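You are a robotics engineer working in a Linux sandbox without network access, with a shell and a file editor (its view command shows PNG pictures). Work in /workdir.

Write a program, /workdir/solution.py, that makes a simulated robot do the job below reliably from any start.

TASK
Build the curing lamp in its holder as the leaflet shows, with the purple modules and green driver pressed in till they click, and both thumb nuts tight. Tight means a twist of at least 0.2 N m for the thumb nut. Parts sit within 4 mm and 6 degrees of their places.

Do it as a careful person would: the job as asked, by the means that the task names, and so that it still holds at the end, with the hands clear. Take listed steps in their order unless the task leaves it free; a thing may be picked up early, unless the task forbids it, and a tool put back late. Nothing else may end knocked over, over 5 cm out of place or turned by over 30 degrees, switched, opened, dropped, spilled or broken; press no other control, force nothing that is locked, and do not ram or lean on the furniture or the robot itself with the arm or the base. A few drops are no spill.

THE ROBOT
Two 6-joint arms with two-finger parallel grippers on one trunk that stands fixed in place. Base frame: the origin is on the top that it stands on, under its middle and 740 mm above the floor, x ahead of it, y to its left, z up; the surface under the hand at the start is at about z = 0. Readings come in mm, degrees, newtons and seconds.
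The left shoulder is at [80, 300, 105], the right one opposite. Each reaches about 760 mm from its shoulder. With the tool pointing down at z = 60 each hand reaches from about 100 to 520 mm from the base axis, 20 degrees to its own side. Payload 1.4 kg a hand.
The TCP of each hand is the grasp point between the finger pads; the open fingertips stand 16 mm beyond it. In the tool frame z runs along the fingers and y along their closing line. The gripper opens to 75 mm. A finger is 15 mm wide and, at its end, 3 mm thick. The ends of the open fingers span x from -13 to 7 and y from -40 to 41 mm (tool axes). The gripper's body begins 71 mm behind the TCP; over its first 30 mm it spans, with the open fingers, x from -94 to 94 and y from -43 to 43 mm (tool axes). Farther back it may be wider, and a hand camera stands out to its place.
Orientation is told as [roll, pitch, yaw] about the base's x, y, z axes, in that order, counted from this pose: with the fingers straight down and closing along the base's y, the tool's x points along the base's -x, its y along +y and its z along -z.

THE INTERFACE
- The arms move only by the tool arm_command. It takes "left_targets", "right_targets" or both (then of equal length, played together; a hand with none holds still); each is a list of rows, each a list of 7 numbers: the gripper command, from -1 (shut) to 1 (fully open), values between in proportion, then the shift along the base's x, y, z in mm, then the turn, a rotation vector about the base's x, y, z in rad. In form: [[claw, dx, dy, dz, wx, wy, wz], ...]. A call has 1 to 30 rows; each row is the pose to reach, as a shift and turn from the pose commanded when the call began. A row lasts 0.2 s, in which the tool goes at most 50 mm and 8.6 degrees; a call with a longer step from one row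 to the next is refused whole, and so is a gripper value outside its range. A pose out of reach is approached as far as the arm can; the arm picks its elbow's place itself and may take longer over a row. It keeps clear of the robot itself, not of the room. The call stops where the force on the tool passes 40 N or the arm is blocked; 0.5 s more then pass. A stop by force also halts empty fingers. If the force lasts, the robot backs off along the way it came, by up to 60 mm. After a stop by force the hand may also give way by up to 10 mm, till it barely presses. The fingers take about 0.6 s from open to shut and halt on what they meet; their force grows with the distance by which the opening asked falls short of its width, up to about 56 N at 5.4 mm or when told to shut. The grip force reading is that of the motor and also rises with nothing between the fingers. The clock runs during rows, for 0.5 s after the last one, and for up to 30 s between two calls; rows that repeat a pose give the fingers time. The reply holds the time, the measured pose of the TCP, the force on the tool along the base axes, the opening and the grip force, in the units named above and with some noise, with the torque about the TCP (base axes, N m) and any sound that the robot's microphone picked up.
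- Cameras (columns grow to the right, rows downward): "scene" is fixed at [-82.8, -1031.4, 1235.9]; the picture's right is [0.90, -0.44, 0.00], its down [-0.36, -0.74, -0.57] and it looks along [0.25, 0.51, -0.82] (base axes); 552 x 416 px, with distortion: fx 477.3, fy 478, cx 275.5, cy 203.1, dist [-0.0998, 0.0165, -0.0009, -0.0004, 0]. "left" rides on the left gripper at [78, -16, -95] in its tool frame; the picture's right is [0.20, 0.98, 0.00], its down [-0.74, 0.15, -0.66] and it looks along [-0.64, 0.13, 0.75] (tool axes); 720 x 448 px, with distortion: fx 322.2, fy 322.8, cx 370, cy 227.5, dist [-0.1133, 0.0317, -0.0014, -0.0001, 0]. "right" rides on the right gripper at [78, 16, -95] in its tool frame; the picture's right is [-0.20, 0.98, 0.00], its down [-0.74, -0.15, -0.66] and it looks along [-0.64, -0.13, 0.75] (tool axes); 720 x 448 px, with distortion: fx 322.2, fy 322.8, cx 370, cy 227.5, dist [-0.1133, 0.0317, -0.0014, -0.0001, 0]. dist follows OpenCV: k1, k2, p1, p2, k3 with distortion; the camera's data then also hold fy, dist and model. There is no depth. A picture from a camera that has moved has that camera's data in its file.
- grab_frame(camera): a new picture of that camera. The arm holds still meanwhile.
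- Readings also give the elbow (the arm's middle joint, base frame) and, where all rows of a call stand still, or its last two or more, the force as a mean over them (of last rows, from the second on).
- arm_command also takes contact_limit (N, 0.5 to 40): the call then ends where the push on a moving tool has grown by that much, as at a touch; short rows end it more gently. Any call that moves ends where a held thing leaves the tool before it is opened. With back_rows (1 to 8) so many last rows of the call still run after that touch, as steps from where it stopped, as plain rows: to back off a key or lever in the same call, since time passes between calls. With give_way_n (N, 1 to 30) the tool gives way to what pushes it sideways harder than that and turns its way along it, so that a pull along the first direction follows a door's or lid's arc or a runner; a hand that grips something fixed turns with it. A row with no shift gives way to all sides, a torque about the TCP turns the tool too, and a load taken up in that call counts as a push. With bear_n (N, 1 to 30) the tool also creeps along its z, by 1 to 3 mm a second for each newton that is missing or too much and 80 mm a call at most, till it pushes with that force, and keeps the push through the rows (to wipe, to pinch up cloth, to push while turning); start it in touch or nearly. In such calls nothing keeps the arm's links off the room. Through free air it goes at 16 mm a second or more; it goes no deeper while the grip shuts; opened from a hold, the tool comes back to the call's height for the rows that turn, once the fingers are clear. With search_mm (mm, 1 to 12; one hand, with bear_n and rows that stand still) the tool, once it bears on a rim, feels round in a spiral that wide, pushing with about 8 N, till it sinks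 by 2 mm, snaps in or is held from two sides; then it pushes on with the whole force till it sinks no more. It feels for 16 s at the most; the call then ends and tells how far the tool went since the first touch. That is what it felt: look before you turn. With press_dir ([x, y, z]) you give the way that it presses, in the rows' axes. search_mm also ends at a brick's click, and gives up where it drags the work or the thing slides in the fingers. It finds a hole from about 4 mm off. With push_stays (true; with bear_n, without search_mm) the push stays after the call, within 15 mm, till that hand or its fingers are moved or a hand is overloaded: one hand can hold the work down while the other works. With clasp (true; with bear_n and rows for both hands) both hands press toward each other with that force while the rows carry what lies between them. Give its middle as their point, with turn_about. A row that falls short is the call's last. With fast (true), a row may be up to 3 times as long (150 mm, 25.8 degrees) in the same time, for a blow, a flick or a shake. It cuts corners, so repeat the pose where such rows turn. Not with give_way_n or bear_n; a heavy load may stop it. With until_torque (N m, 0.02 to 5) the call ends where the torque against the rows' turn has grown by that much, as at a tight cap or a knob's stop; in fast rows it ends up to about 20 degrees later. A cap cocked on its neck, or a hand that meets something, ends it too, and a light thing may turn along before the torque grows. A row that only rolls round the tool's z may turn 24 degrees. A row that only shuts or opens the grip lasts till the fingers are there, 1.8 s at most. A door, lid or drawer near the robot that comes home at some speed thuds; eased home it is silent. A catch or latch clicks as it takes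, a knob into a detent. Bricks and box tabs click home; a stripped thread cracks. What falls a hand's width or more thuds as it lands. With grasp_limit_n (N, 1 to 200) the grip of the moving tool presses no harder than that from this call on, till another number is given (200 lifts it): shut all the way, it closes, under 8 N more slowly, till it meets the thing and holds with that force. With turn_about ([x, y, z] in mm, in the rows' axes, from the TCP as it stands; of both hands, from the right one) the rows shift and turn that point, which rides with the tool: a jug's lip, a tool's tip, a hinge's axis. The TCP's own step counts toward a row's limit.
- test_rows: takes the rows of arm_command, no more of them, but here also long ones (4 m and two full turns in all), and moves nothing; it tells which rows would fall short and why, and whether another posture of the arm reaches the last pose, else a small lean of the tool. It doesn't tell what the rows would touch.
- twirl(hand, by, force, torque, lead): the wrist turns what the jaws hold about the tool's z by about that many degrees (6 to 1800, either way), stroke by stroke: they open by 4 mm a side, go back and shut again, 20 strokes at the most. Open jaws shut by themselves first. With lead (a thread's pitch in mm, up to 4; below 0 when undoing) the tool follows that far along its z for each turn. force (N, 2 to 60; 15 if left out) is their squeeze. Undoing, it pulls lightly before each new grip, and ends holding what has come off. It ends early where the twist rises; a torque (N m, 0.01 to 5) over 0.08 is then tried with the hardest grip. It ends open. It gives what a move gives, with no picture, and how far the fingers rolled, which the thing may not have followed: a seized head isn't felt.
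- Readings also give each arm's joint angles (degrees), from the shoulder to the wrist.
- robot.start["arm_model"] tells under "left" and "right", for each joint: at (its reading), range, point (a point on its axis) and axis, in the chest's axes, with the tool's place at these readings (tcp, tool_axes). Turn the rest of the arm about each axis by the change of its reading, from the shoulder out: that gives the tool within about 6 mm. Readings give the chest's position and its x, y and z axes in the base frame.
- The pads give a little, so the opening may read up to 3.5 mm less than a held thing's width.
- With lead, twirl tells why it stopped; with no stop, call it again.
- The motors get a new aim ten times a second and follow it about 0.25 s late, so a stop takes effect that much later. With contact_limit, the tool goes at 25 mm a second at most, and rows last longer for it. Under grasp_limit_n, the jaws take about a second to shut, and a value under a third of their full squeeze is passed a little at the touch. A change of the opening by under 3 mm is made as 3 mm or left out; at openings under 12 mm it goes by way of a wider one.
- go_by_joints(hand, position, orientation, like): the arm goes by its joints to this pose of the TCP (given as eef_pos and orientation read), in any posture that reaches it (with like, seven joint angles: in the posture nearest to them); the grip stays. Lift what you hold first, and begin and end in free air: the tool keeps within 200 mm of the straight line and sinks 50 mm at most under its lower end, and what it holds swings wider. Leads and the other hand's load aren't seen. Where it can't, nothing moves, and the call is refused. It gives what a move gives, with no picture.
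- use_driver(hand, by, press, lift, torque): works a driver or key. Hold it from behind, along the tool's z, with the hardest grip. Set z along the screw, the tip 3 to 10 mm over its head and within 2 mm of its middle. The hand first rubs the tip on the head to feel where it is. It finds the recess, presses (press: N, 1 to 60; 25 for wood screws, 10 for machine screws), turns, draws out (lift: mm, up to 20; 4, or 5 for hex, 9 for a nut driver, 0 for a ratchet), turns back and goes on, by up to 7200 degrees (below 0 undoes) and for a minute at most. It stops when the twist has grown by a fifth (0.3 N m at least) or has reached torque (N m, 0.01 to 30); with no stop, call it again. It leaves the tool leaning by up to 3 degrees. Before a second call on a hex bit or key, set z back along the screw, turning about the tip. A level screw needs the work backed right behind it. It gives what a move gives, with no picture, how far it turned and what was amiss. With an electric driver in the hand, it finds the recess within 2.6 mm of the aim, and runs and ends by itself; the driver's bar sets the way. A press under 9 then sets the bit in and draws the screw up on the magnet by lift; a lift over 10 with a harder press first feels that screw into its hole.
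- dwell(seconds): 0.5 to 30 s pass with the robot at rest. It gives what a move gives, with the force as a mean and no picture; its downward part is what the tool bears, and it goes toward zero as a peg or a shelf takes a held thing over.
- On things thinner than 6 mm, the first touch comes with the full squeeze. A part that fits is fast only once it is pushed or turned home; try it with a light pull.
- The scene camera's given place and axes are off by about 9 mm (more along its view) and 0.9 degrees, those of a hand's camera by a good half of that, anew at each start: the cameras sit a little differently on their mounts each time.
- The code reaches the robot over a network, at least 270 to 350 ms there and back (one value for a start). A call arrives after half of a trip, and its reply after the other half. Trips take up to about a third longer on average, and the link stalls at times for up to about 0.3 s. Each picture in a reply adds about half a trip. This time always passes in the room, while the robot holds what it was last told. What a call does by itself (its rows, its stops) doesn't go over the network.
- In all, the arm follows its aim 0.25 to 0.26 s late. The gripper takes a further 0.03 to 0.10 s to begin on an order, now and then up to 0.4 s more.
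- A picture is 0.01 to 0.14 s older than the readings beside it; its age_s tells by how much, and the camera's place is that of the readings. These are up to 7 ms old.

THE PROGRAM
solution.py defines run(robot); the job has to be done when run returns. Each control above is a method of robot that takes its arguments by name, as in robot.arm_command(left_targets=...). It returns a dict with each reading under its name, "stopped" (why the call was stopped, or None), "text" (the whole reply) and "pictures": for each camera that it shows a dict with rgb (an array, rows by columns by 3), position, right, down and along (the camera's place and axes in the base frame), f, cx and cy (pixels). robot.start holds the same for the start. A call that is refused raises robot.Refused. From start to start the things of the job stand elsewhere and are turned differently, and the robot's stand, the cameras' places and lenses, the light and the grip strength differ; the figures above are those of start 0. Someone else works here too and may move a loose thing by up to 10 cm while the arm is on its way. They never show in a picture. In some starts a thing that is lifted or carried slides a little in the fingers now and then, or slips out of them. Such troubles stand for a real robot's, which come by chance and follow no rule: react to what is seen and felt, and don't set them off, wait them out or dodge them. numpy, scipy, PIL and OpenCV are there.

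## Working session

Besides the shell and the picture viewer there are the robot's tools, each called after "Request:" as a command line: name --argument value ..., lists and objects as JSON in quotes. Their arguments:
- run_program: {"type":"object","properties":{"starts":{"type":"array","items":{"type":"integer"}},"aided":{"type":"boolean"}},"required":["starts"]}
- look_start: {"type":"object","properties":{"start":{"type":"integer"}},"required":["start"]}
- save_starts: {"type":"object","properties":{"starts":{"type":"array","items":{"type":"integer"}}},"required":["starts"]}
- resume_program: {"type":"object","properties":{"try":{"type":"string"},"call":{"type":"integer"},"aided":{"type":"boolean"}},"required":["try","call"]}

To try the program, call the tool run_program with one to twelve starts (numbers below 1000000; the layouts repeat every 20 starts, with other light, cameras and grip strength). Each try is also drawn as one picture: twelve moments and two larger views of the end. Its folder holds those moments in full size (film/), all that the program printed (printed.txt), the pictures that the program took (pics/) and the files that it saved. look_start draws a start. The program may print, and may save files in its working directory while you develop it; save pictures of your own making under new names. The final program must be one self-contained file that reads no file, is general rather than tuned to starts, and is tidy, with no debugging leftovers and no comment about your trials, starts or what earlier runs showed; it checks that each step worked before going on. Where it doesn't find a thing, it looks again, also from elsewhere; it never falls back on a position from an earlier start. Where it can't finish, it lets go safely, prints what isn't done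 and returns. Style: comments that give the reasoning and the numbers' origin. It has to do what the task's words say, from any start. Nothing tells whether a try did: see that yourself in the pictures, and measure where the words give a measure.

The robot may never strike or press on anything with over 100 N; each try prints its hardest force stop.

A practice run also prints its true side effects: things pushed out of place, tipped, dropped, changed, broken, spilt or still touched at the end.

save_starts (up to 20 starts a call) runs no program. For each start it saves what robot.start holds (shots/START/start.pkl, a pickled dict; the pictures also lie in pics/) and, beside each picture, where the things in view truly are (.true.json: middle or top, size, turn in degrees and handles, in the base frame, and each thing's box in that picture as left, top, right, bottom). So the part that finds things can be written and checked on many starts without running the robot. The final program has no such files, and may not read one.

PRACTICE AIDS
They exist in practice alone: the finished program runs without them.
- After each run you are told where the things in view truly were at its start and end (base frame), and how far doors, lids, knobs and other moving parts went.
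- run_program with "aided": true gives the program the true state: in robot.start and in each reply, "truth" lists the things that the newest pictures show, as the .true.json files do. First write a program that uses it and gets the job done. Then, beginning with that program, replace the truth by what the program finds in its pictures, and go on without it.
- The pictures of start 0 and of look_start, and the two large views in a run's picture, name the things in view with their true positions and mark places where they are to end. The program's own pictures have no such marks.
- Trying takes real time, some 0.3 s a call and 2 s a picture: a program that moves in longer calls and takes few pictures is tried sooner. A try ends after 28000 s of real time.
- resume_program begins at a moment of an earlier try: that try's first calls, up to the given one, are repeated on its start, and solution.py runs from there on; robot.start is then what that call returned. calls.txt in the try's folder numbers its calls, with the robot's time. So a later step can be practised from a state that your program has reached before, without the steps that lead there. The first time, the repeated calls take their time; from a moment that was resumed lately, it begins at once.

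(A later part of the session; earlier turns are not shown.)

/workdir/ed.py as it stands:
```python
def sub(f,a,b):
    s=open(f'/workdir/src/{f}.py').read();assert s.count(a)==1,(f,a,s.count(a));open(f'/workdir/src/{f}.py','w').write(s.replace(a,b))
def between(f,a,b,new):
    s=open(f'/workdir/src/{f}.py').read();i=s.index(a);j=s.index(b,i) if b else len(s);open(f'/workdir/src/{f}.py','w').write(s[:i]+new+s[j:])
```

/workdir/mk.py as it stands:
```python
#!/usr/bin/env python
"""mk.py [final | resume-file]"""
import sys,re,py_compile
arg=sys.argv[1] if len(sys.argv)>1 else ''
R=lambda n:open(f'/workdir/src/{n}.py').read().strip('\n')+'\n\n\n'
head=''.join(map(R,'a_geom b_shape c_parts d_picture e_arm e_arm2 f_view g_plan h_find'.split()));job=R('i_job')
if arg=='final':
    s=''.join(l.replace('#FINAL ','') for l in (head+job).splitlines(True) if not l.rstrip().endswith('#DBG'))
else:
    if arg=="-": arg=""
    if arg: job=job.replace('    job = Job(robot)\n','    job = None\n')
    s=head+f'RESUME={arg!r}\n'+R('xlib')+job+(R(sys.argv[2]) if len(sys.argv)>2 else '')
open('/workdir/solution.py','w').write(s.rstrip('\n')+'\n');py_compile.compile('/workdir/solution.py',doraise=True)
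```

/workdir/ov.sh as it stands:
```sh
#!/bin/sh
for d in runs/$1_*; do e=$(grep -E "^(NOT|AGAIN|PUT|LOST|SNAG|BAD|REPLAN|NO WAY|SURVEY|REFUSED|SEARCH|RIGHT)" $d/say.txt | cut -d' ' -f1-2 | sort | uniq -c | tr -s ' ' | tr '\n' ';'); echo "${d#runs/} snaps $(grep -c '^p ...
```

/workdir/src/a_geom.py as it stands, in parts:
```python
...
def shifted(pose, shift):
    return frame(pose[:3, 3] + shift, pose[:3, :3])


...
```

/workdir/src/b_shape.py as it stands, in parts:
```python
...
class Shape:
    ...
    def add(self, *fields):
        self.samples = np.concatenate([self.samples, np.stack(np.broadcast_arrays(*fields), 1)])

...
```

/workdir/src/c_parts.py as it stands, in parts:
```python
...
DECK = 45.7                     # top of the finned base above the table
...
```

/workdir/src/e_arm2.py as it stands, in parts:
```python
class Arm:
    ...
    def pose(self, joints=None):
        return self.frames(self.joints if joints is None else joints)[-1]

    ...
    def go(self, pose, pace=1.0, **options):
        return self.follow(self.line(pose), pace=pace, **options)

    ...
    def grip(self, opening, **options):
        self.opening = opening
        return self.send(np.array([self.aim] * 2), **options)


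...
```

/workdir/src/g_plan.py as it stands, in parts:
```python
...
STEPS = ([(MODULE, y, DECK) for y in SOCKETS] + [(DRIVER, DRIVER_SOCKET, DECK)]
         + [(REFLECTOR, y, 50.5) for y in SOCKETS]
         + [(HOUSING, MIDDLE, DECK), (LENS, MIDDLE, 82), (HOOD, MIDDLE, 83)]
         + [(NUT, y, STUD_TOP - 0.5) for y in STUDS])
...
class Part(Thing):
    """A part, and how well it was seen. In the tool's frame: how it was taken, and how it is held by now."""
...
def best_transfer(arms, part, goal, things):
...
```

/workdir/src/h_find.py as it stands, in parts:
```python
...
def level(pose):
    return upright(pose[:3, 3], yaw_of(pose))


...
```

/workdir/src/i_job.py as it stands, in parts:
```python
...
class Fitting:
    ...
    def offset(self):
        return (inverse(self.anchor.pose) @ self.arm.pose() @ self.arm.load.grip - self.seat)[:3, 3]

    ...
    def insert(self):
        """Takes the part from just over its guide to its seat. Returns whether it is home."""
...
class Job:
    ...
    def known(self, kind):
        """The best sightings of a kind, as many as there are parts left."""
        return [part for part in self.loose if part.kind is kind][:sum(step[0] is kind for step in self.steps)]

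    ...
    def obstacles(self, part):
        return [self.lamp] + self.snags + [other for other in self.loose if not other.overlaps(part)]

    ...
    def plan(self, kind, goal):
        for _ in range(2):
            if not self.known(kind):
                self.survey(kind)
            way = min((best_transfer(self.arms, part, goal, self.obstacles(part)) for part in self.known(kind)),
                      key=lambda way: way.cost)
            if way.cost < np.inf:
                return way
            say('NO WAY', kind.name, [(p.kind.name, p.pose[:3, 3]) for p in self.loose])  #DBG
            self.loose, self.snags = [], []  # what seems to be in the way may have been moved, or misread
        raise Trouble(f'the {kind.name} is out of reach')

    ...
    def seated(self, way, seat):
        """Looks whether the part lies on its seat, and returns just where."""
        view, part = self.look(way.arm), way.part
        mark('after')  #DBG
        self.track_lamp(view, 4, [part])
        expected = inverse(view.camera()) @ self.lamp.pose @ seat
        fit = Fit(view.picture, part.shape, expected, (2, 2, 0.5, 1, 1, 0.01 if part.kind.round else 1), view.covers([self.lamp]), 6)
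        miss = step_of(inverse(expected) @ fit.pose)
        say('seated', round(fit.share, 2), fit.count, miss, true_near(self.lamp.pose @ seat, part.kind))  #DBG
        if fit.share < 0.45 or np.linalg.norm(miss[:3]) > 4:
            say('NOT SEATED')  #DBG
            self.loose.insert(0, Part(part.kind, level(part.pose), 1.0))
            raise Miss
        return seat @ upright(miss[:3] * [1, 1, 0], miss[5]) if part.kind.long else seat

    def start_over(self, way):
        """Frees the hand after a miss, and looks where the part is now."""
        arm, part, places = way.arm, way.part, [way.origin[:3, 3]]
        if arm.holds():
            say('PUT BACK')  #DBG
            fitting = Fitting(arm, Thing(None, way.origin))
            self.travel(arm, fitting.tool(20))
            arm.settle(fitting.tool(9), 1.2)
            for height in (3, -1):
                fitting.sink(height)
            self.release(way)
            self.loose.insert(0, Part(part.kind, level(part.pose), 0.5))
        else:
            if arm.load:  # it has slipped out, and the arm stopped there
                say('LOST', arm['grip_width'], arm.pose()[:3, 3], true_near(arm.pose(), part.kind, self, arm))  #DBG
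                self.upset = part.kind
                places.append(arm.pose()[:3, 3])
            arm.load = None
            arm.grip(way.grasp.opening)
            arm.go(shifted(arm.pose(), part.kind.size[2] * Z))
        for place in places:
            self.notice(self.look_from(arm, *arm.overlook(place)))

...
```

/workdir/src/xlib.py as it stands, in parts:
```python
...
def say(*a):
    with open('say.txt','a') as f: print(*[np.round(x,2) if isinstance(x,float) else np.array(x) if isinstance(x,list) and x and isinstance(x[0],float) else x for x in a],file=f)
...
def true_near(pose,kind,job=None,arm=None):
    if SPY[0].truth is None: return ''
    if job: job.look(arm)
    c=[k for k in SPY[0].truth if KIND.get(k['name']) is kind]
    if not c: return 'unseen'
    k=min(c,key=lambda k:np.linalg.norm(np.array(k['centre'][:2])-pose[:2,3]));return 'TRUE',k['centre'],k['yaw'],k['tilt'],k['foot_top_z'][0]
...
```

Request:
resume_program --try "032_start89" --call 209 --aided true

```text
start 89: the program ran to its end; ended at 644 s after 22 calls; force stops 0; side effects: cl hood is still touched; picture: runs/034_start89/film.png
truly, at the start (base frame, mm): reflector middle [252.0, 121.0, 18.0], turned -103.0 degrees; reflector middle [235.0, 53.0, 18.0], turned -103.0 degrees; reflector middle [219.0, -16.0, 18.0], turned -103.0 degrees; lamp housing middle [308.0, 36.0, 32.0], turned -103.0 degrees; rod lens middle [280.0, -674.0, 22.0], turned 32.0 degrees; glare hood middle [340.0, -637.0, 16.0], turned -58.0 degrees; light module middle [186.0, 136.0, 11.0], turned -103.0 degrees; light module middle [170.0, 68.0, 11.0], turned -103.0 degrees; light module middle [154.0, 0.0, 11.0], turned -103.0 degrees; thumb nut middle [223.0, -715.0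, 12.0], turned -58.0 degrees; thumb nut middle [260.0, -775.0, 12.0], turned -58.0 degrees; driver block middle [185.0, -645.0, 22.0], turned -58.0 degrees; finned lamp base middle [310.0, -300.0, 60.0], turned -90.0 degrees; leaflet middle [550.0, -192.0, 133.0], turned -90.0 degrees; kitting tray middle [243.0, 51.0, 7.0], turned -103.0 degrees; kitting tray middle [284.0, -672.0, 7.0], turned -58.0 degrees
truly, at the end (base frame, mm): reflector middle [252.0, 121.0, 18.0], turned -103.0 degrees; reflector middle [236.0, 53.0, 18.0], turned -103.0 degrees; reflector middle [219.0, -15.0, 18.0], turned -103.0 degrees; lamp housing middle [304.0, 22.0, 32.0], turned -100.0 degrees; glare hood middle [310.0, -275.0, 117.0], turned 90.0 degrees; light module middle [186.0, 136.0, 11.0], turned -103.0 degrees; light module middle [170.0, 68.0, 11.0], turned -103.0 degrees; light module middle [154.0, 0.0, 11.0], turned -103.0 degrees; thumb nut middle [223.0, -715.0, 12.0], turned -58.0 degrees; driver block middle [185.0, -645.0, 22.0], turned -58.0 degrees; finned lamp base middle [310.0, -300.0, 60.0], turned -90.0 degrees; leaflet middle [550.0, -192.0, 133.0], turned -90.0 degrees; kitting tray middle [243.0, 51.0, 7.0], turned -103.0 degrees; kitting tray middle [284.0, -672.0, 7.0], turned -58.0 degrees
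left 12 call 231 t 643.4 cpu 24
```

```bash
cd /workdir && cut -c1-130 runs/034*/say.txt | head -40
```

```text
== 8.4 [[   0.6   -0.8   -0.1  353.5]
 [   0.7    0.6   -0.2 -603.6]
 [   0.2    0.     1.     9.6]
 [   0.     0.     0.     1. ]]
refit 20 0.97 312 0.95 [-0.7  0.1  1.7  0.3 -0.1  0.1] 11.4
refit 6 0.92 257 0.87 [-0.3 -0.8 -0.8 -0.3  0.4  0. ] 10.7
refit 3 0.95 272 0.91 [ 0.  -0.1 -0.2  0.2  0.   0.1] 10.5
at grasp [-0.4 -0.5 -0.5 -0.1 -0.3  0. ]
grip 49.5 53.9
in hand 0.94 232 [-0.2  0.  -0.4  0.  -0.1  0.1] tip 8.0
lamp 0.98 341 [-0.5 -1.1 -0.7  0.   0.1 -0. ]
aligned [ 89.7 -60.1  35.2]
in hand 0.94 231 [ 0.4 -0.   6.4 -0.1 -1.3 -0. ] tip 14.7
lamp 0.98 161 [ 0.6 -0.2  0.   0.   0.  -0. ]
aligned [-1.2  0.3 15.8]
RECOVERED ('TRUE', [310.0, -275.0, 117.0], 90.0, 0, 104.0)
```

```bash
cd /workdir && cat > e.py <<'EOF'
from ed import *
sub('i_job',"""            way = min((best_transfer(self.arms, part, goal, self.obstacles(part)) for part in self.known(kind)),
                      key=lambda way: way.cost)
""","""            parts = self.known(kind)
            if parts[0].pose[2, 3] > DECK - 10:  # one that lies on the lamp is in the way of the others
                parts = parts[:1]
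            way = min((best_transfer(self.arms, part, goal, self.obstacles(part)) for part in parts), key=lambda way: way.cost)
""")
sub('i_job',"self.loose.insert(0, Part(part.kind, level(part.pose), 1.0))","self.loose.insert(0, Part(part.kind, level(part.pose), 2.0))")
sub('i_job',"""                places.append(arm.pose()[:3, 3])
""","""                places.append(arm.pose()[:3, 3])
                if np.linalg.norm((arm.pose() @ part.grip - way.goal)[:2, 3]) < 20:  # it may have dropped onto its seat
                    self.loose.insert(0, Part(part.kind, way.goal, 2.0))
""")
EOF
python e.py; cat > src/x10.py <<'EOF'
_sight=Job.sight;DONE=set()
def sight(self,fitting,span):
    _sight(self,fitting,span);n=len(STEPS)-len(self.steps);arm=fitting.arm
    if n not in DONE and ((span>3 and n in (0,3,4)) or (span<=3 and n in (1,5,7,8,9))):
        DONE.add(n);say('DROP',fitting.offset());arm.grip(arm.width+8);arm.go(shifted(arm.pose(),0*Z));say('RIGHT after',true_near(arm.pose(),fitting.kind,self,arm));arm.width=99;raise Miss
Job.sight=sight
EOF
./mk.py - x10
```

```text
(no output)
```

Request:
run_program --starts '[80,82]' --aided true

```text
start 80: the program ran to its end; ended at 1111 s after 410 calls; force stops 0; side effects: none; picture: runs/035_start80/film.png
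truly, at the start (base frame, mm): reflector middle [297.0, 132.0, 18.0], turned -109.0 degrees; reflector middle [275.0, 66.0, 18.0], turned -109.0 degrees; reflector middle [252.0, -1.0, 18.0], turned -109.0 degrees; lamp housing middle [345.0, 42.0, 32.0], turned -109.0 degrees; rod lens middle [322.0, -670.0, 22.0], turned 1.0 degrees; glare hood middle [393.0, -669.0, 16.0], turned -89.0 degrees; light module middle [234.0, 154.0, 11.0], turned -109.0 degrees; light module middle [211.0, 87.0, 11.0], turned -109.0 degrees; light module middle [189.0, 21.0, 11.0], turned -109.0 degrees; thumb nut middle [252.0, -677.0, 12.0], turned -89.0 degrees; thumb nut middle [254.0, -747.0, 12.0], turned -89.0 degrees; driver block middle [255.0, -597.0, 22.0], turned -89.0 degrees; finned lamp base middle [310.0, -300.0, 60.0], turned -90.0 degrees; leaflet middle [618.0, -400.0, 133.0], turned -76.0 degrees; kitting tray middle [282.0, 63.0, 7.0], turned -109.0 degrees; lens cradle middle [322.0, -670.0, 12.0], turned -89.0 degrees
truly, at the end (base frame, mm): reflector middle [310.0, -314.0, 65.0], turned 131.0 degrees; reflector middle [452.0, -527.0, 16.0], turned 65.0 degrees; reflector middle [310.0, -274.0, 65.0], turned -152.0 degrees; lamp housing middle [345.0, 42.0, 32.0], turned -109.0 degrees; rod lens middle [322.0, -670.0, 22.0], turned 2.0 degrees; glare hood middle [393.0, -669.0, 16.0], turned -89.0 degrees; light module middle [310.0, -234.0, 53.0], turned 161.0 degrees; thumb nut middle [252.0, -677.0, 12.0], turned -89.0 degrees; thumb nut middle [254.0, -747.0, 12.0], turned -89.0 degrees; driver block middle [310.0, -399.0, 64.0], turned -90.0 degrees; finned lamp base middle [310.0, -299.0, 60.0], turned -90.0 degrees; lens cradle middle [322.0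, -670.0, 12.0], turned -89.0 degrees; kitting tray middle [327.0, -670.0, 7.0], turned -89.0 degrees; leaflet middle [618.0, -400.0, 133.0], turned -76.0 degrees
Not done, as the reflector could not be mounted: reflector, housing, rod lens, hood, thumb nut, thumb nut
left 6 call 409 t 1102.8 cpu 538

start 82: the program ran to its end; ended at 698 s after 226 calls; force stops 0; side effects: none; picture: runs/035_start82/film.png
truly, at the start (base frame, mm): reflector middle [331.0, 313.0, 18.0], turned -106.0 degrees; reflector middle [311.0, 246.0, 18.0], turned -106.0 degrees; reflector middle [292.0, 179.0, 18.0], turned -106.0 degrees; lamp housing middle [382.0, 225.0, 32.0], turned -106.0 degrees; rod lens middle [307.0, -425.0, 22.0], turned -14.0 degrees; glare hood middle [376.0, -443.0, 16.0], turned -104.0 degrees; light module middle [267.0, 332.0, 11.0], turned -106.0 degrees; light module middle [247.0, 265.0, 11.0], turned -106.0 degrees; light module middle [227.0, 198.0, 11.0], turned -106.0 degrees; thumb nut middle [238.0, -413.0, 12.0], turned -104.0 degrees; thumb nut middle [221.0, -481.0, 12.0], turned -104.0 degrees; driver block middle [262.0, -337.0, 22.0], turned -104.0 degrees; kitting tray middle [319.0, 244.0, 7.0], turned -106.0 degrees; lens cradle middle [307.0, -425.0, 12.0], turned -104.0 degrees; kitting tray middle [312.0, -427.0, 7.0], turned -104.0 degrees; finned lamp base middle [310.0, -100.0, 60.0], turned -90.0 degrees
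truly, at the end (base frame, mm): reflector middle [331.0, 313.0, 18.0], turned -106.0 degrees; reflector middle [311.0, 246.0, 18.0], turned -106.0 degrees; reflector middle [292.0, 179.0, 18.0], turned -106.0 degrees; lamp housing middle [382.0, 225.0, 32.0], turned -106.0 degrees; rod lens middle [307.0, -425.0, 22.0], turned -13.0 degrees; glare hood middle [376.0, -443.0, 16.0], turned -104.0 degrees; light module middle [311.0, -74.0, 53.0], turned -152.0 degrees; light module middle [311.0, -114.0, 53.0], turned -103.0 degrees; light module middle [311.0, -34.0, 53.0], turned 147.0 degrees; thumb nut middle [221.0, -481.0, 12.0], turned -104.0 degrees; driver block middle [307.0, -265.0, 18.0], turned 90.0 degrees; lens cradle middle [307.0, -425.0, 12.0], turned -104.0 degrees; kitting tray middle [312.0, -427.0, 7.0], turned -104.0 degrees; kitting tray middle [319.0, 244.0, 7.0], turned -106.0 degrees; finned lamp base middle [311.0, -99.0, 60.0], turned -90.0 degrees
Not done, as no driver was found: driver, reflector, reflector, reflector, housing, rod lens, hood, thumb nut, thumb nut
left 9 call 225 t 661.8 cpu 384
```

```bash
cd /workdir; for s in 80 82; do echo "--- $s"; grep -E "^(DROP|RIGHT|TROUBLE|SNAG|BAD|NO WAY|SURVEY|NOT|REPL|AGAIN|PUT|seated)" runs/035_start$s/say.txt | sed 's/array//g; s/  */ /g' | cut -c1-100; done
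```

```text
--- 80
DROP [ 0.8 1.3 27.1]
RIGHT after ('TRUE', [310.0, -315.0, 54.0], -169.0, 0, 47.0)
seated 0.97 57 [-0. 0. 0. -0. 0.1 0. ] ('TRUE', [310.0, -315.0, 53.0], -168.0, 0, 46.0)
DROP [0.3 0.1 7. ]
RIGHT after ('TRUE', [310.0, -275.0, 54.0], -139.0, 0, 47.0)
seated 1.0 59 [ 0. -0.1 0. -0. -0.1 -0. ] ('TRUE', [310.0, -275.0, 53.0], -139.0, 0, 46.0)
seated 1.0 59 [-0. 0. 0. -0.1 0. -0. ] ('TRUE', [310.0, -235.0, 53.0], 161.0, 0, 46.0)
DROP [ 0.3 0. 27.4]
RIGHT after ('TRUE', [310.0, -400.0, 65.0], -91.0, 0, 47.0)
seated 1.0 189 [-0.3 -0.3 -0. -0.2 0.5 -0.2] ('TRUE', [310.0, -399.0, 64.0], -90.0, 0, 46.0)
DROP [ 2.6 3.4 29.6]
RIGHT after ('TRUE', [452.0, -527.0, 16.0], 65.0, 90, -7.0)
NOT THERE ('TRUE', [452.0, -527.0, 16.0], 65.0, 90, -7.0)
seated 0.92 133 [ 0.3 0.8 0.1 -0.1 0.2 0. ] ('TRUE', [310.0, -314.0, 65.0], 131.0, 0, 51.0)
DROP [-0.5 -0.1 12.4]
RIGHT after ('TRUE', [309.0, -275.0, 65.0], -152.0, 0, 51.0)
seated 0.96 134 [-0.3 0.4 0.1 0.1 -0. -0. ] ('TRUE', [310.0, -274.0, 65.0], -152.0, 0, 51.0)
NOT THERE ('TRUE', [310.0, -274.0, 65.0], -152.0, 0, 51.0)
NOT THERE ('TRUE', [310.0, -274.0, 65.0], -152.0, 0, 51.0)
SURVEY reflector call 319 t 779.2 cpu 270
NOT THERE ('TRUE', [310.0, -274.0, 65.0], -152.0, 0, 51.0)
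NOT THERE ('TRUE', [310.0, -274.0, 65.0], -152.0, 0, 51.0)
NOT THERE ('TRUE', [310.0, -274.0, 65.0], -152.0, 0, 51.0)
NOT THERE ('TRUE', [452.0, -527.0, 16.0], 65.0, 90, -7.0)
SURVEY reflector call 385 t 1020.9 cpu 492
NOT THERE ('TRUE', [452.0, -527.0, 16.0], 65.0, 90, -7.0)
SURVEY reflector call 397 t 1062.2 cpu 515
NOT THERE ('TRUE', [452.0, -527.0, 16.0], 65.0, 90, -7.0)
--- 82
DROP [ 1.7 -0.3 30.9]
RIGHT after ('TRUE', [309.0, -116.0, 56.0], -103.0, 2, 49.0)
seated 1.0 58 [-0.1 0. 0. -0. 0.1 0. ] ('TRUE', [310.0, -114.0, 53.0], -103.0, 0, 46.0)
DROP [ 0.1 -1. 7.8]
RIGHT after ('TRUE', [310.0, -74.0, 54.0], -152.0, 0, 47.0)
seated 1.0 58 [-0. -0.1 0. -0.1 0.1 0. ] ('TRUE', [310.0, -74.0, 53.0], -152.0, 0, 46.0)
seated 1.0 58 [-0. 0.1 0. 0.1 0.1 0. ] ('TRUE', [311.0, -34.0, 53.0], 147.0, 0, 46.0)
DROP [ 1.6 1.8 28.5]
RIGHT after ('TRUE', [307.0, -265.0, 18.0], 90.0, 106, 0.0)
NOT THERE ('TRUE', [307.0, -265.0, 18.0], 90.0, 106, 0.0)
SURVEY driver call 183 t 476.8 cpu 169
```

```bash
cd /workdir && ./mk.py && tail -5 solution.py
```

```text
    except Trouble as trouble:
        print(f'Not done, as {trouble}:', ', '.join(step[0].name for step in job.steps))
    finally:  #DBG
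        finish(job)  #DBG
    job.withdraw()
```

Request:
run_program --starts '[92,93,94,95,96,97,98,99,75,76,77,111]' --aided true

```text
start 92: the program ran to its end; ended at 1049 s after 464 calls; force stops 0; side effects: none; picture: runs/036_start92/film.png
truly, at the start (base frame, mm): reflector middle [323.0, 307.0, 18.0], turned -114.0 degrees; reflector middle [294.0, 243.0, 18.0], turned -114.0 degrees; reflector middle [266.0, 179.0, 18.0], turned -114.0 degrees; lamp housing middle [362.0, 213.0, 32.0], turned -114.0 degrees; rod lens middle [365.0, -449.0, 22.0], turned -2.0 degrees; glare hood middle [436.0, -452.0, 16.0], turned -92.0 degrees; light module middle [261.0, 334.0, 11.0], turned -114.0 degrees; light module middle [233.0, 270.0, 11.0], turned -114.0 degrees; light module middle [205.0, 205.0, 11.0], turned -114.0 degrees; thumb nut middle [295.0, -451.0, 12.0], turned -92.0 degrees; thumb nut middle [292.0, -521.0, 12.0], turned -92.0 degrees; driver block middle [303.0, -371.0, 22.0], turned -92.0 degrees; kitting tray middle [302.0, 240.0, 7.0], turned -114.0 degrees; lens cradle middle [365.0, -449.0, 12.0], turned -92.0 degrees; kitting tray middle [370.0, -449.0, 7.0], turned -92.0 degrees; finned lamp base middle [310.0, -100.0, 60.0], turned -90.0 degrees
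truly, at the end (base frame, mm): lamp housing middle [312.0, -76.0, 74.0], turned 90.0 degrees; rod lens middle [312.0, -76.0, 92.0], turned -179.0 degrees; glare hood middle [311.0, -76.0, 95.0], turned -90.0 degrees; thumb nut middle [311.0, 3.0, 115.0], turned -139.0 degrees; thumb nut middle [311.0, -153.0, 115.0], turned -124.0 degrees; driver block middle [311.0, -200.0, 64.0], turned -90.0 degrees; lens cradle middle [364.0, -449.0, 12.0], turned -93.0 degrees; kitting tray middle [370.0, -449.0, 7.0], turned -92.0 degrees; kitting tray middle [302.0, 240.0, 7.0], turned -114.0 degrees
left 0 call 463 t 1044.9 cpu 201

start 93: the program ran to its end; ended at 1159 s after 471 calls; force stops 0; side effects: none; picture: runs/036_start93/film.png
truly, at the start (base frame, mm): reflector middle [306.0, 169.0, 18.0], turned -101.0 degrees; reflector middle [294.0, 100.0, 18.0], turned -101.0 degrees; reflector middle [281.0, 31.0, 18.0], turned -101.0 degrees; lamp housing middle [366.0, 86.0, 32.0], turned -101.0 degrees; rod lens middle [192.0, -613.0, 22.0], turned -18.0 degrees; glare hood middle [259.0, -635.0, 16.0], turned -108.0 degrees; light module middle [241.0, 181.0, 11.0], turned -101.0 degrees; light module middle [228.0, 112.0, 11.0], turned -101.0 degrees; light module middle [215.0, 43.0, 11.0], turned -101.0 degrees; thumb nut middle [123.0, -597.0, 12.0], turned -108.0 degrees; thumb nut middle [102.0, -663.0, 12.0], turned -108.0 degrees; driver block middle [153.0, -522.0, 22.0], turned -108.0 degrees; finned lamp base middle [260.0, -250.0, 60.0], turned -90.0 degrees; leaflet middle [591.0, -268.0, 133.0], turned -85.0 degrees; kitting tray middle [301.0, 98.0, 7.0], turned -101.0 degrees; lens cradle middle [192.0, -613.0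, 12.0], turned -108.0 degrees
truly, at the end (base frame, mm): reflector middle [261.0, -184.0, 65.0], turned -70.0 degrees; reflector middle [261.0, -224.0, 65.0], turned -164.0 degrees; reflector middle [261.0, -263.0, 65.0], turned -135.0 degrees; lamp housing middle [262.0, -225.0, 74.0], turned -90.0 degrees; rod lens middle [262.0, -224.0, 92.0], turned -180.0 degrees; glare hood middle [262.0, -225.0, 95.0], turned 90.0 degrees; light module middle [261.0, -184.0, 53.0], turned 35.0 degrees; light module middle [261.0, -224.0, 53.0], turned -131.0 degrees; light module middle [261.0, -264.0, 53.0], turned -131.0 degrees; thumb nut middle [261.0, -146.0, 115.0], turned -77.0 degrees; thumb nut middle [261.0, -302.0, 115.0], turned -103.0 degrees; driver block middle [261.0, -349.0, 64.0], turned 90.0 degrees; lens cradle middle [192.0, -613.0, 12.0], turned -108.0 degrees; kitting tray middle [196.0, -615.0, 7.0], turned -108.0 degrees; finned lamp base middle [261.0, -249.0, 60.0], turned -90.0 degrees
left 0 call 469 t 1150.9 cpu 212

start 94: the program ran to its end; ended at 1003 s after 425 calls; force stops 0; side effects: none; picture: runs/036_start94/film.png
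truly, at the start (base frame, mm): reflector middle [220.0, 76.0, 18.0], turned -65.0 degrees; reflector middle [250.0, 12.0, 18.0], turned -65.0 degrees; reflector middle [279.0, -51.0, 18.0], turned -65.0 degrees; lamp housing middle [317.0, 43.0, 32.0], turned -65.0 degrees; rod lens middle [332.0, -631.0, 22.0], turned 4.0 degrees; glare hood middle [403.0, -626.0, 16.0], turned -86.0 degrees; light module middle [160.0, 48.0, 11.0], turned -65.0 degrees; light module middle [189.0, -16.0, 11.0], turned -65.0 degrees; light module middle [218.0, -79.0, 11.0], turned -65.0 degrees; thumb nut middle [263.0, -641.0, 12.0], turned -86.0 degrees; thumb nut middle [267.0, -710.0, 12.0], turned -86.0 degrees; driver block middle [263.0, -560.0, 22.0], turned -86.0 degrees; finned lamp base middle [310.0, -300.0, 60.0], turned -90.0 degrees; leaflet middle [596.0, -251.0, 133.0], turned -87.0 degrees; kitting tray middle [257.0, 16.0, 7.0], turned -65.0 degrees; lens cradle middle [332.0, -631.0, 12.0], turned -86.0 degrees
truly, at the end (base frame, mm): reflector middle [311.0, -314.0, 65.0], turned -127.0 degrees; reflector middle [311.0, -233.0, 65.0], turned -141.0 degrees; lamp housing middle [311.0, -274.0, 74.0], turned -90.0 degrees; rod lens middle [310.0, -274.0, 92.0], turned 0.0 degrees; glare hood middle [311.0, -275.0, 95.0], turned 90.0 degrees; light module middle [310.0, -274.0, 53.0], turned -96.0 degrees; light module middle [310.0, -314.0, 53.0], turned -110.0 degrees; thumb nut middle [310.0, -352.0, 115.0], turned -130.0 degrees; thumb nut middle [310.0, -196.0, 115.0], turned -134.0 degrees; driver block middle [310.0, -399.0, 64.0], turned -90.0 degrees; lens cradle middle [332.0, -631.0, 12.0], turned -86.0 degrees; kitting tray middle [337.0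, -631.0, 7.0], turned -86.0 degrees; finned lamp base middle [310.0, -299.0, 60.0], turned -90.0 degrees
left 0 call 424 t 996.1 cpu 143

start 95: the program ran to its end; ended at 1147 s after 467 calls; force stops 0; side effects: none; picture: runs/036_start95/film.png
truly, at the start (base frame, mm): reflector middle [236.0, 122.0, 18.0], turned -104.0 degrees; reflector middle [219.0, 54.0, 18.0], turned -104.0 degrees; reflector middle [202.0, -13.0, 18.0], turned -104.0 degrees; lamp housing middle [291.0, 37.0, 32.0], turned -104.0 degrees; rod lens middle [313.0, -638.0, 22.0], turned -7.0 degrees; glare hood middle [383.0, -647.0, 16.0], turned -97.0 degrees; light module middle [171.0, 139.0, 11.0], turned -104.0 degrees; light module middle [154.0, 71.0, 11.0], turned -104.0 degrees; light module middle [137.0, 3.0, 11.0], turned -104.0 degrees; thumb nut middle [234.0, -704.0, 12.0], turned -97.0 degrees; driver block middle [258.0, -556.0, 22.0], turned -97.0 degrees; finned lamp base middle [310.0, -300.0, 60.0], turned -90.0 degrees; leaflet middle [601.0, -212.0, 133.0], turned -98.0 degrees; kitting tray middle [227.0, 53.0, 7.0], turned -104.0 degrees; lens cradle middle [313.0, -638.0, 12.0], turned -97.0 degrees; kitting tray middle [318.0, -639.0, 7.0], turned -97.0 degrees
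truly, at the end (base frame, mm): reflector middle [312.0, -235.0, 65.0], turned 167.0 degrees; reflector middle [312.0, -274.0, 65.0], turned 167.0 degrees; reflector middle [311.0, -314.0, 65.0], turned 166.0 degrees; lamp housing middle [311.0, -275.0, 74.0], turned -90.0 degrees; rod lens middle [311.0, -274.0, 92.0], turned -177.0 degrees; glare hood middle [312.0, -275.0, 95.0], turned 90.0 degrees; light module middle [311.0, -274.0, 53.0], turned -163.0 degrees; light module middle [311.0, -234.0, 53.0], turned 159.0 degrees; light module middle [311.0, -314.0, 53.0], turned -178.0 degrees; thumb nut middle [311.0, -352.0, 115.0], turned -157.0 degrees; thumb nut middle [311.0, -196.0, 115.0], turned -109.0 degrees; driver block middle [311.0, -399.0, 64.0], turned -90.0 degrees; lens cradle middle [311.0, -638.0, 12.0], turned -97.0 degrees; kitting tray middle [318.0, -639.0, 7.0], turned -97.0 degrees; finned lamp base middle [311.0, -299.0, 60.0], turned -90.0 degrees
left 0 call 466 t 1139.3 cpu 205

start 96: the program ran to its end; ended at 1032 s after 444 calls; force stops 0; side effects: none; picture: runs/036_start96/film.png
truly, at the start (base frame, mm): reflector middle [293.0, 119.0, 18.0], turned -113.0 degrees; reflector middle [265.0, 54.0, 18.0], turned -113.0 degrees; reflector middle [238.0, -10.0, 18.0], turned -113.0 degrees; lamp housing middle [333.0, 25.0, 32.0], turned -113.0 degrees; rod lens middle [333.0, -662.0, 22.0], turned -7.0 degrees; glare hood middle [403.0, -671.0, 16.0], turned -97.0 degrees; light module middle [231.0, 145.0, 11.0], turned -113.0 degrees; light module middle [203.0, 81.0, 11.0], turned -113.0 degrees; light module middle [176.0, 16.0, 11.0], turned -113.0 degrees; thumb nut middle [262.0, -659.0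, 12.0], turned -97.0 degrees; thumb nut middle [254.0, -728.0, 12.0], turned -97.0 degrees; driver block middle [277.0, -580.0, 22.0], turned -97.0 degrees; finned lamp base middle [310.0, -300.0, 60.0], turned -90.0 degrees; leaflet middle [586.0, -245.0, 133.0], turned -81.0 degrees; kitting tray middle [272.0, 51.0, 7.0], turned -113.0 degrees; lens cradle middle [333.0, -662.0, 12.0], turned -97.0 degrees
truly, at the end (base frame, mm): reflector middle [311.0, -234.0, 65.0], turned -145.0 degrees; reflector middle [311.0, -314.0, 65.0], turned -160.0 degrees; reflector middle [311.0, -274.0, 65.0], turned -160.0 degrees; lamp housing middle [311.0, -275.0, 74.0], turned -90.0 degrees; rod lens middle [312.0, -274.0, 92.0], turned 180.0 degrees; glare hood middle [312.0, -275.0, 95.0], turned 90.0 degrees; light module middle [311.0, -234.0, 53.0], turned -174.0 degrees; light module middle [310.0, -314.0, 53.0], turned -174.0 degrees; light module middle [311.0, -274.0, 53.0], turned -144.0 degrees; thumb nut middle [310.0, -352.0, 115.0], turned -143.0 degrees; thumb nut middle [311.0, -196.0, 115.0], turned -103.0 degrees; driver block middle [310.0, -399.0, 64.0], turned -90.0 degrees; finned lamp base middle [311.0, -299.0, 60.0], turned -90.0 degrees; lens cradle middle [332.0, -662.0, 12.0], turned -97.0 degrees; kitting tray middle [338.0, -663.0, 7.0], turned -97.0 degrees
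left 0 call 443 t 1025.2 cpu 201

start 97: the program ran to its end; ended at 1070 s after 453 calls; force stops 0; side effects: none; picture: runs/036_start97/film.png
truly, at the start (base frame, mm): reflector middle [269.0, 137.0, 18.0], turned -88.0 degrees; reflector middle [271.0, 67.0, 18.0], turned -88.0 degrees; reflector middle [274.0, -3.0, 18.0], turned -88.0 degrees; lamp housing middle [345.0, 69.0, 32.0], turned -88.0 degrees; rod lens middle [314.0, -663.0, 22.0], turned -5.0 degrees; glare hood middle [385.0, -669.0, 16.0], turned -95.0 degrees; light module middle [202.0, 134.0, 11.0], turned -88.0 degrees; light module middle [204.0, 64.0, 11.0], turned -88.0 degrees; light module middle [207.0, -5.0, 11.0], turned -88.0 degrees; thumb nut middle [244.0, -662.0, 12.0], turned -95.0 degrees; thumb nut middle [238.0, -731.0, 12.0], turned -95.0 degrees; driver block middle [256.0, -582.0, 22.0], turned -95.0 degrees; finned lamp base middle [310.0, -300.0, 60.0], turned -90.0 degrees; leaflet middle [575.0, -274.0, 133.0], turned -103.0 degrees; kitting tray middle [279.0, 67.0, 7.0], turned -88.0 degrees; lens cradle middle [314.0, -663.0, 12.0], turned -95.0 degrees
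truly, at the end (base frame, mm): reflector middle [311.0, -234.0, 65.0], turned 180.0 degrees; reflector middle [311.0, -314.0, 65.0], turned -134.0 degrees; reflector middle [311.0, -274.0, 65.0], turned -163.0 degrees; lamp housing middle [311.0, -274.0, 74.0], turned -90.0 degrees; rod lens middle [312.0, -275.0, 92.0], turned -179.0 degrees; glare hood middle [312.0, -275.0, 95.0], turned 90.0 degrees; light module middle [311.0, -234.0, 53.0], turned -149.0 degrees; light module middle [311.0, -314.0, 53.0], turned -133.0 degrees; light module middle [311.0, -274.0, 53.0], turned -103.0 degrees; thumb nut middle [311.0, -196.0, 115.0], turned -93.0 degrees; driver block middle [310.0, -399.0, 64.0], turned -90.0 degrees; finned lamp base middle [311.0, -299.0, 60.0], turned -90.0 degrees; lens cradle middle [314.0, -663.0, 12.0], turned -95.0 degrees; kitting tray middle [319.0, -663.0, 7.0], turned -95.0 degrees
left 0 call 452 t 1063.4 cpu 194

start 98: the program ran to its end; ended at 1166 s after 497 calls; force stops 0; side effects: none; picture: runs/036_start98/film.png
truly, at the start (base frame, mm): reflector middle [300.0, 447.0, 18.0], turned -100.0 degrees; reflector middle [288.0, 378.0, 18.0], turned -100.0 degrees; reflector middle [276.0, 309.0, 18.0], turned -100.0 degrees; lamp housing middle [361.0, 366.0, 32.0], turned -100.0 degrees; rod lens middle [318.0, -268.0, 22.0], turned 11.0 degrees; glare hood middle [387.0, -255.0, 16.0], turned -79.0 degrees; light module middle [234.0, 458.0, 11.0], turned -100.0 degrees; light module middle [222.0, 389.0, 11.0], turned -100.0 degrees; light module middle [210.0, 320.0, 11.0], turned -100.0 degrees; thumb nut middle [250.0, -286.0, 12.0], turned -79.0 degrees; thumb nut middle [263.0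, -355.0, 12.0], turned -79.0 degrees; driver block middle [240.0, -206.0, 22.0], turned -79.0 degrees; lens cradle middle [318.0, -268.0, 12.0], turned -79.0 degrees; kitting tray middle [323.0, -267.0, 7.0], turned -79.0 degrees; kitting tray middle [296.0, 377.0, 7.0], turned -100.0 degrees; finned lamp base middle [310.0, 50.0, 60.0], turned -90.0 degrees
truly, at the end (base frame, mm): lamp housing middle [311.0, 75.0, 74.0], turned 90.0 degrees; rod lens middle [312.0, 76.0, 92.0], turned 0.0 degrees; glare hood middle [311.0, 76.0, 95.0], turned -89.0 degrees; thumb nut middle [311.0, 154.0, 115.0], turned 157.0 degrees; thumb nut middle [311.0, -2.0, 115.0], turned -150.0 degrees; driver block middle [311.0, -49.0, 64.0], turned 90.0 degrees; kitting tray middle [296.0, 377.0, 7.0], turned -100.0 degrees; lens cradle middle [317.0, -268.0, 12.0], turned -79.0 degrees; kitting tray middle [323.0, -267.0, 7.0], turned -79.0 degrees
left 0 call 496 t 1163.0 cpu 209

start 99: the program ran to its end; ended at 1049 s after 448 calls; force stops 0; side effects: none; picture: runs/036_start99/film.png
truly, at the start (base frame, mm): reflector middle [270.0, 130.0, 18.0], turned -74.0 degrees; reflector middle [290.0, 63.0, 18.0], turned -74.0 degrees; reflector middle [309.0, -4.0, 18.0], turned -74.0 degrees; lamp housing middle [361.0, 84.0, 32.0], turned -74.0 degrees; rod lens middle [238.0, -635.0, 22.0], turned -30.0 degrees; glare hood middle [299.0, -671.0, 16.0], turned -120.0 degrees; light module middle [205.0, 111.0, 11.0], turned -74.0 degrees; light module middle [225.0, 44.0, 11.0], turned -74.0 degrees; light module middle [245.0, -23.0, 11.0], turned -74.0 degrees; thumb nut middle [175.0, -605.0, 12.0], turned -120.0 degrees; thumb nut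 middle [140.0, -666.0, 12.0], turned -120.0 degrees; driver block middle [219.0, -538.0, 22.0], turned -120.0 degrees; finned lamp base middle [310.0, -300.0, 60.0], turned -90.0 degrees; leaflet middle [604.0, -292.0, 133.0], turned -98.0 degrees; kitting tray middle [297.0, 65.0, 7.0], turned -74.0 degrees; lens cradle middle [238.0, -635.0, 12.0], turned -120.0 degrees
truly, at the end (base frame, mm): reflector middle [310.0, -234.0, 65.0], turned -163.0 degrees; reflector middle [310.0, -314.0, 65.0], turned -119.0 degrees; reflector middle [311.0, -273.0, 65.0], turned -149.0 degrees; lamp housing middle [310.0, -274.0, 74.0], turned -90.0 degrees; rod lens middle [311.0, -274.0, 92.0], turned 180.0 degrees; glare hood middle [311.0, -275.0, 95.0], turned 90.0 degrees; light module middle [310.0, -234.0, 53.0], turned -133.0 degrees; light module middle [310.0, -314.0, 53.0], turned -118.0 degrees; light module middle [310.0, -274.0, 53.0], turned -88.0 degrees; thumb nut middle [310.0, -196.0, 115.0], turned -133.0 degrees; thumb nut middle [310.0, -352.0, 115.0], turned -146.0 degrees; driver block middle [310.0, -399.0, 64.0], turned 90.0 degrees; lens cradle middle [238.0, -635.0, 12.0], turned -120.0 degrees; kitting tray middle [242.0, -638.0, 7.0], turned -120.0 degrees; finned lamp base middle [310.0, -299.0, 60.0], turned -90.0 degrees
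left 0 call 447 t 1042.0 cpu 192

start 75: the program ran to its end; ended at 1023 s after 427 calls; force stops 0; side effects: none; picture: runs/036_start75/film.png
truly, at the start (base frame, mm): reflector middle [236.0, 122.0, 18.0], turned -104.0 degrees; reflector middle [219.0, 54.0, 18.0], turned -104.0 degrees; reflector middle [202.0, -13.0, 18.0], turned -104.0 degrees; lamp housing middle [291.0, 37.0, 32.0], turned -104.0 degrees; rod lens middle [313.0, -638.0, 22.0], turned -7.0 degrees; glare hood middle [383.0, -647.0, 16.0], turned -97.0 degrees; light module middle [171.0, 139.0, 11.0], turned -104.0 degrees; light module middle [154.0, 71.0, 11.0], turned -104.0 degrees; light module middle [137.0, 3.0, 11.0], turned -104.0 degrees; thumb nut middle [243.0, -635.0, 12.0], turned -97.0 degrees; thumb nut middle [234.0, -704.0, 12.0], turned -97.0 degrees; driver block middle [258.0, -556.0, 22.0], turned -97.0 degrees; finned lamp base middle [310.0, -300.0, 60.0], turned -90.0 degrees; leaflet middle [601.0, -212.0, 133.0], turned -98.0 degrees; kitting tray middle [227.0, 53.0, 7.0], turned -104.0 degrees; lens cradle middle [313.0, -638.0, 12.0], turned -97.0 degrees
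truly, at the end (base frame, mm): reflector middle [311.0, -235.0, 65.0], turned 167.0 degrees; reflector middle [311.0, -314.0, 65.0], turned 167.0 degrees; reflector middle [310.0, -274.0, 65.0], turned -178.0 degrees; lamp housing middle [311.0, -275.0, 74.0], turned -90.0 degrees; light module middle [311.0, -234.0, 53.0], turned -178.0 degrees; light module middle [311.0, -314.0, 53.0], turned -178.0 degrees; light module middle [311.0, -274.0, 53.0], turned -148.0 degrees; driver block middle [311.0, -399.0, 64.0], turned -90.0 degrees; lens cradle middle [313.0, -638.0, 12.0], turned -97.0 degrees; kitting tray middle [318.0, -639.0, 7.0], turned -97.0 degrees; finned lamp base middle [311.0, -299.0, 60.0], turned -90.0 degrees
left 0 call 426 t 1015.6 cpu 191

start 76: the program ran to its end; ended at 1052 s after 440 calls; force stops 0; side effects: none; picture: runs/036_start76/film.png
truly, at the start (base frame, mm): reflector middle [293.0, 119.0, 18.0], turned -113.0 degrees; reflector middle [265.0, 54.0, 18.0], turned -113.0 degrees; reflector middle [238.0, -10.0, 18.0], turned -113.0 degrees; lamp housing middle [333.0, 25.0, 32.0], turned -113.0 degrees; rod lens middle [333.0, -662.0, 22.0], turned -7.0 degrees; glare hood middle [403.0, -671.0, 16.0], turned -97.0 degrees; light module middle [231.0, 145.0, 11.0], turned -113.0 degrees; light module middle [203.0, 81.0, 11.0], turned -113.0 degrees; light module middle [176.0, 16.0, 11.0], turned -113.0 degrees; thumb nut middle [262.0, -659.0, 12.0], turned -97.0 degrees; thumb nut middle [254.0, -728.0, 12.0], turned -97.0 degrees; driver block middle [277.0, -580.0, 22.0], turned -97.0 degrees; finned lamp base middle [310.0, -300.0, 60.0], turned -90.0 degrees; leaflet middle [586.0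, -245.0, 133.0], turned -81.0 degrees; kitting tray middle [272.0, 51.0, 7.0], turned -113.0 degrees; lens cradle middle [333.0, -662.0, 12.0], turned -97.0 degrees
truly, at the end (base frame, mm): reflector middle [311.0, -234.0, 65.0], turned 155.0 degrees; reflector middle [311.0, -315.0, 65.0], turned 170.0 degrees; reflector middle [311.0, -274.0, 65.0], turned -159.0 degrees; lamp housing middle [312.0, -274.0, 74.0], turned -90.0 degrees; rod lens middle [312.0, -275.0, 92.0], turned 180.0 degrees; glare hood middle [311.0, -275.0, 95.0], turned 90.0 degrees; light module middle [311.0, -234.0, 53.0], turned 171.0 degrees; light module middle [311.0, -314.0, 53.0], turned -174.0 degrees; light module middle [311.0, -274.0, 53.0], turned -145.0 degrees; thumb nut middle [311.0, -352.0, 115.0], turned -140.0 degrees; thumb nut middle [311.0, -196.0, 115.0], turned -96.0 degrees; driver block middle [311.0, -399.0, 64.0], turned -90.0 degrees; finned lamp base middle [311.0, -299.0, 60.0], turned -90.0 degrees; lens cradle middle [333.0, -662.0, 12.0], turned -97.0 degrees; kitting tray middle [338.0, -663.0, 7.0], turned -97.0 degrees
left 0 call 439 t 1044.6 cpu 194

start 77: the program ran to its end; ended at 1011 s after 432 calls; force stops 0; side effects: none; picture: runs/036_start77/film.png
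truly, at the start (base frame, mm): reflector middle [269.0, 137.0, 18.0], turned -88.0 degrees; reflector middle [271.0, 67.0, 18.0], turned -88.0 degrees; reflector middle [274.0, -3.0, 18.0], turned -88.0 degrees; lamp housing middle [345.0, 69.0, 32.0], turned -88.0 degrees; rod lens middle [314.0, -663.0, 22.0], turned -5.0 degrees; glare hood middle [385.0, -669.0, 16.0], turned -95.0 degrees; light module middle [202.0, 134.0, 11.0], turned -88.0 degrees; light module middle [204.0, 64.0, 11.0], turned -88.0 degrees; light module middle [207.0, -5.0, 11.0], turned -88.0 degrees; thumb nut middle [244.0, -662.0, 12.0], turned -95.0 degrees; thumb nut middle [238.0, -731.0, 12.0], turned -95.0 degrees; driver block middle [256.0, -582.0, 22.0], turned -95.0 degrees; finned lamp base middle [310.0, -300.0, 60.0], turned -90.0 degrees; leaflet middle [575.0, -274.0, 133.0], turned -103.0 degrees; kitting tray middle [279.0, 67.0, 7.0], turned -88.0 degrees; lens cradle middle [314.0, -663.0, 12.0], turned -95.0 degrees
truly, at the end (base frame, mm): reflector middle [312.0, -234.0, 65.0], turned -180.0 degrees; reflector middle [311.0, -314.0, 65.0], turned -134.0 degrees; reflector middle [312.0, -274.0, 65.0], turned -164.0 degrees; lamp housing middle [311.0, -275.0, 74.0], turned -90.0 degrees; rod lens middle [311.0, -274.0, 92.0], turned 0.0 degrees; glare hood middle [312.0, -274.0, 95.0], turned 90.0 degrees; light module middle [311.0, -234.0, 53.0], turned -149.0 degrees; light module middle [311.0, -314.0, 53.0], turned -132.0 degrees; light module middle [311.0, -274.0, 53.0], turned -103.0 degrees; thumb nut middle [311.0, -352.0, 115.0], turned -132.0 degrees; thumb nut middle [311.0, -196.0, 115.0], turned -96.0 degrees; driver block middle [311.0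, -399.0, 64.0], turned -90.0 degrees; finned lamp base middle [311.0, -299.0, 60.0], turned -90.0 degrees; lens cradle middle [312.0, -662.0, 12.0], turned -95.0 degrees; kitting tray middle [319.0, -663.0, 7.0], turned -95.0 degrees
left 0 call 431 t 1003.8 cpu 191

start 111: the program ran to its end; ended at 1113 s after 466 calls; force stops 0; side effects: none; picture: runs/036_start111/film.png
truly, at the start (base frame, mm): reflector middle [242.0, 71.0, 18.0], turned -65.0 degrees; reflector middle [272.0, 8.0, 18.0], turned -65.0 degrees; reflector middle [302.0, -55.0, 18.0], turned -65.0 degrees; lamp housing middle [339.0, 39.0, 32.0], turned -65.0 degrees; rod lens middle [368.0, -641.0, 22.0], turned 1.0 degrees; glare hood middle [439.0, -640.0, 16.0], turned -89.0 degrees; light module middle [181.0, 42.0, 11.0], turned -65.0 degrees; light module middle [211.0, -21.0, 11.0], turned -65.0 degrees; light module middle [241.0, -84.0, 11.0], turned -65.0 degrees; thumb nut middle [298.0, -648.0, 12.0], turned -89.0 degrees; thumb nut middle [300.0, -718.0, 12.0], turned -89.0 degrees; driver block middle [302.0, -567.0, 22.0], turned -89.0 degrees; finned lamp base middle [310.0, -300.0, 60.0], turned -90.0 degrees; leaflet middle [646.0, -242.0, 133.0], turned -93.0 degrees; kitting tray middle [279.0, 11.0, 7.0], turned -65.0 degrees; lens cradle middle [368.0, -641.0, 12.0], turned -89.0 degrees
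truly, at the end (base frame, mm): reflector middle [311.0, -314.0, 65.0], turned -171.0 degrees; reflector middle [311.0, -275.0, 65.0], turned -111.0 degrees; lamp housing middle [312.0, -275.0, 74.0], turned -90.0 degrees; rod lens middle [312.0, -276.0, 92.0], turned -180.0 degrees; glare hood middle [312.0, -275.0, 95.0], turned 90.0 degrees; light module middle [311.0, -314.0, 53.0], turned -126.0 degrees; light module middle [311.0, -274.0, 53.0], turned -96.0 degrees; light module middle [311.0, -234.0, 53.0], turned -81.0 degrees; thumb nut middle [311.0, -352.0, 115.0], turned -131.0 degrees; thumb nut middle [311.0, -196.0, 115.0], turned -152.0 degrees; driver block middle [310.0, -399.0, 64.0], turned -90.0 degrees; finned lamp base middle [311.0, -299.0, 60.0], turned -90.0 degrees; lens cradle middle [368.0, -641.0, 12.0], turned -89.0 degrees; kitting tray middle [373.0, -641.0, 7.0], turned -89.0 degrees
left 0 call 465 t 1105.5 cpu 196
```

```bash
cd /workdir; ./ov.sh 036
```

```text
036_start111 snaps 4 tight 0.39 0.39 | 1 REPLAN; 1 SEARCH 12; 2 SEARCH 9;
036_start75 snaps 4 tight 0.36 0.39 |
036_start76 snaps 4 tight 0.45 0.36 | 2 SEARCH 9;
036_start77 snaps 4 tight 0.36 0.36 |
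036_start92 snaps 4 tight 0.43 0.43 |
036_start93 snaps 4 tight 0.4 0.39 | 1 AGAIN call; 1 NOT THERE; 1 SEARCH 12; 1 SEARCH 15; 2 SEARCH 9; 1 SURVEY driver; 1 SURVEY rod;
036_start94 snaps 4 tight 0.4 0.38 | 1 SEARCH 9;
036_start95 snaps 4 tight 0.37 0.36 | 1 AGAIN call; 1 NOT THERE; 1 SEARCH 12; 1 SEARCH 15; 1 SEARCH 9;
036_start96 snaps 4 tight 0.38 0.41 |
036_start97 snaps 4 tight 0.38 0.5 | 1 NOT THERE; 2 SEARCH 9;
036_start98 snaps 4 tight 0.36 0.41 | 1 AGAIN call; 1 REPLAN; 1 SEARCH 9;
036_start99 snaps 4 tight 0.38 0.36 | 1 SEARCH 9; 1 SURVEY rod;
```

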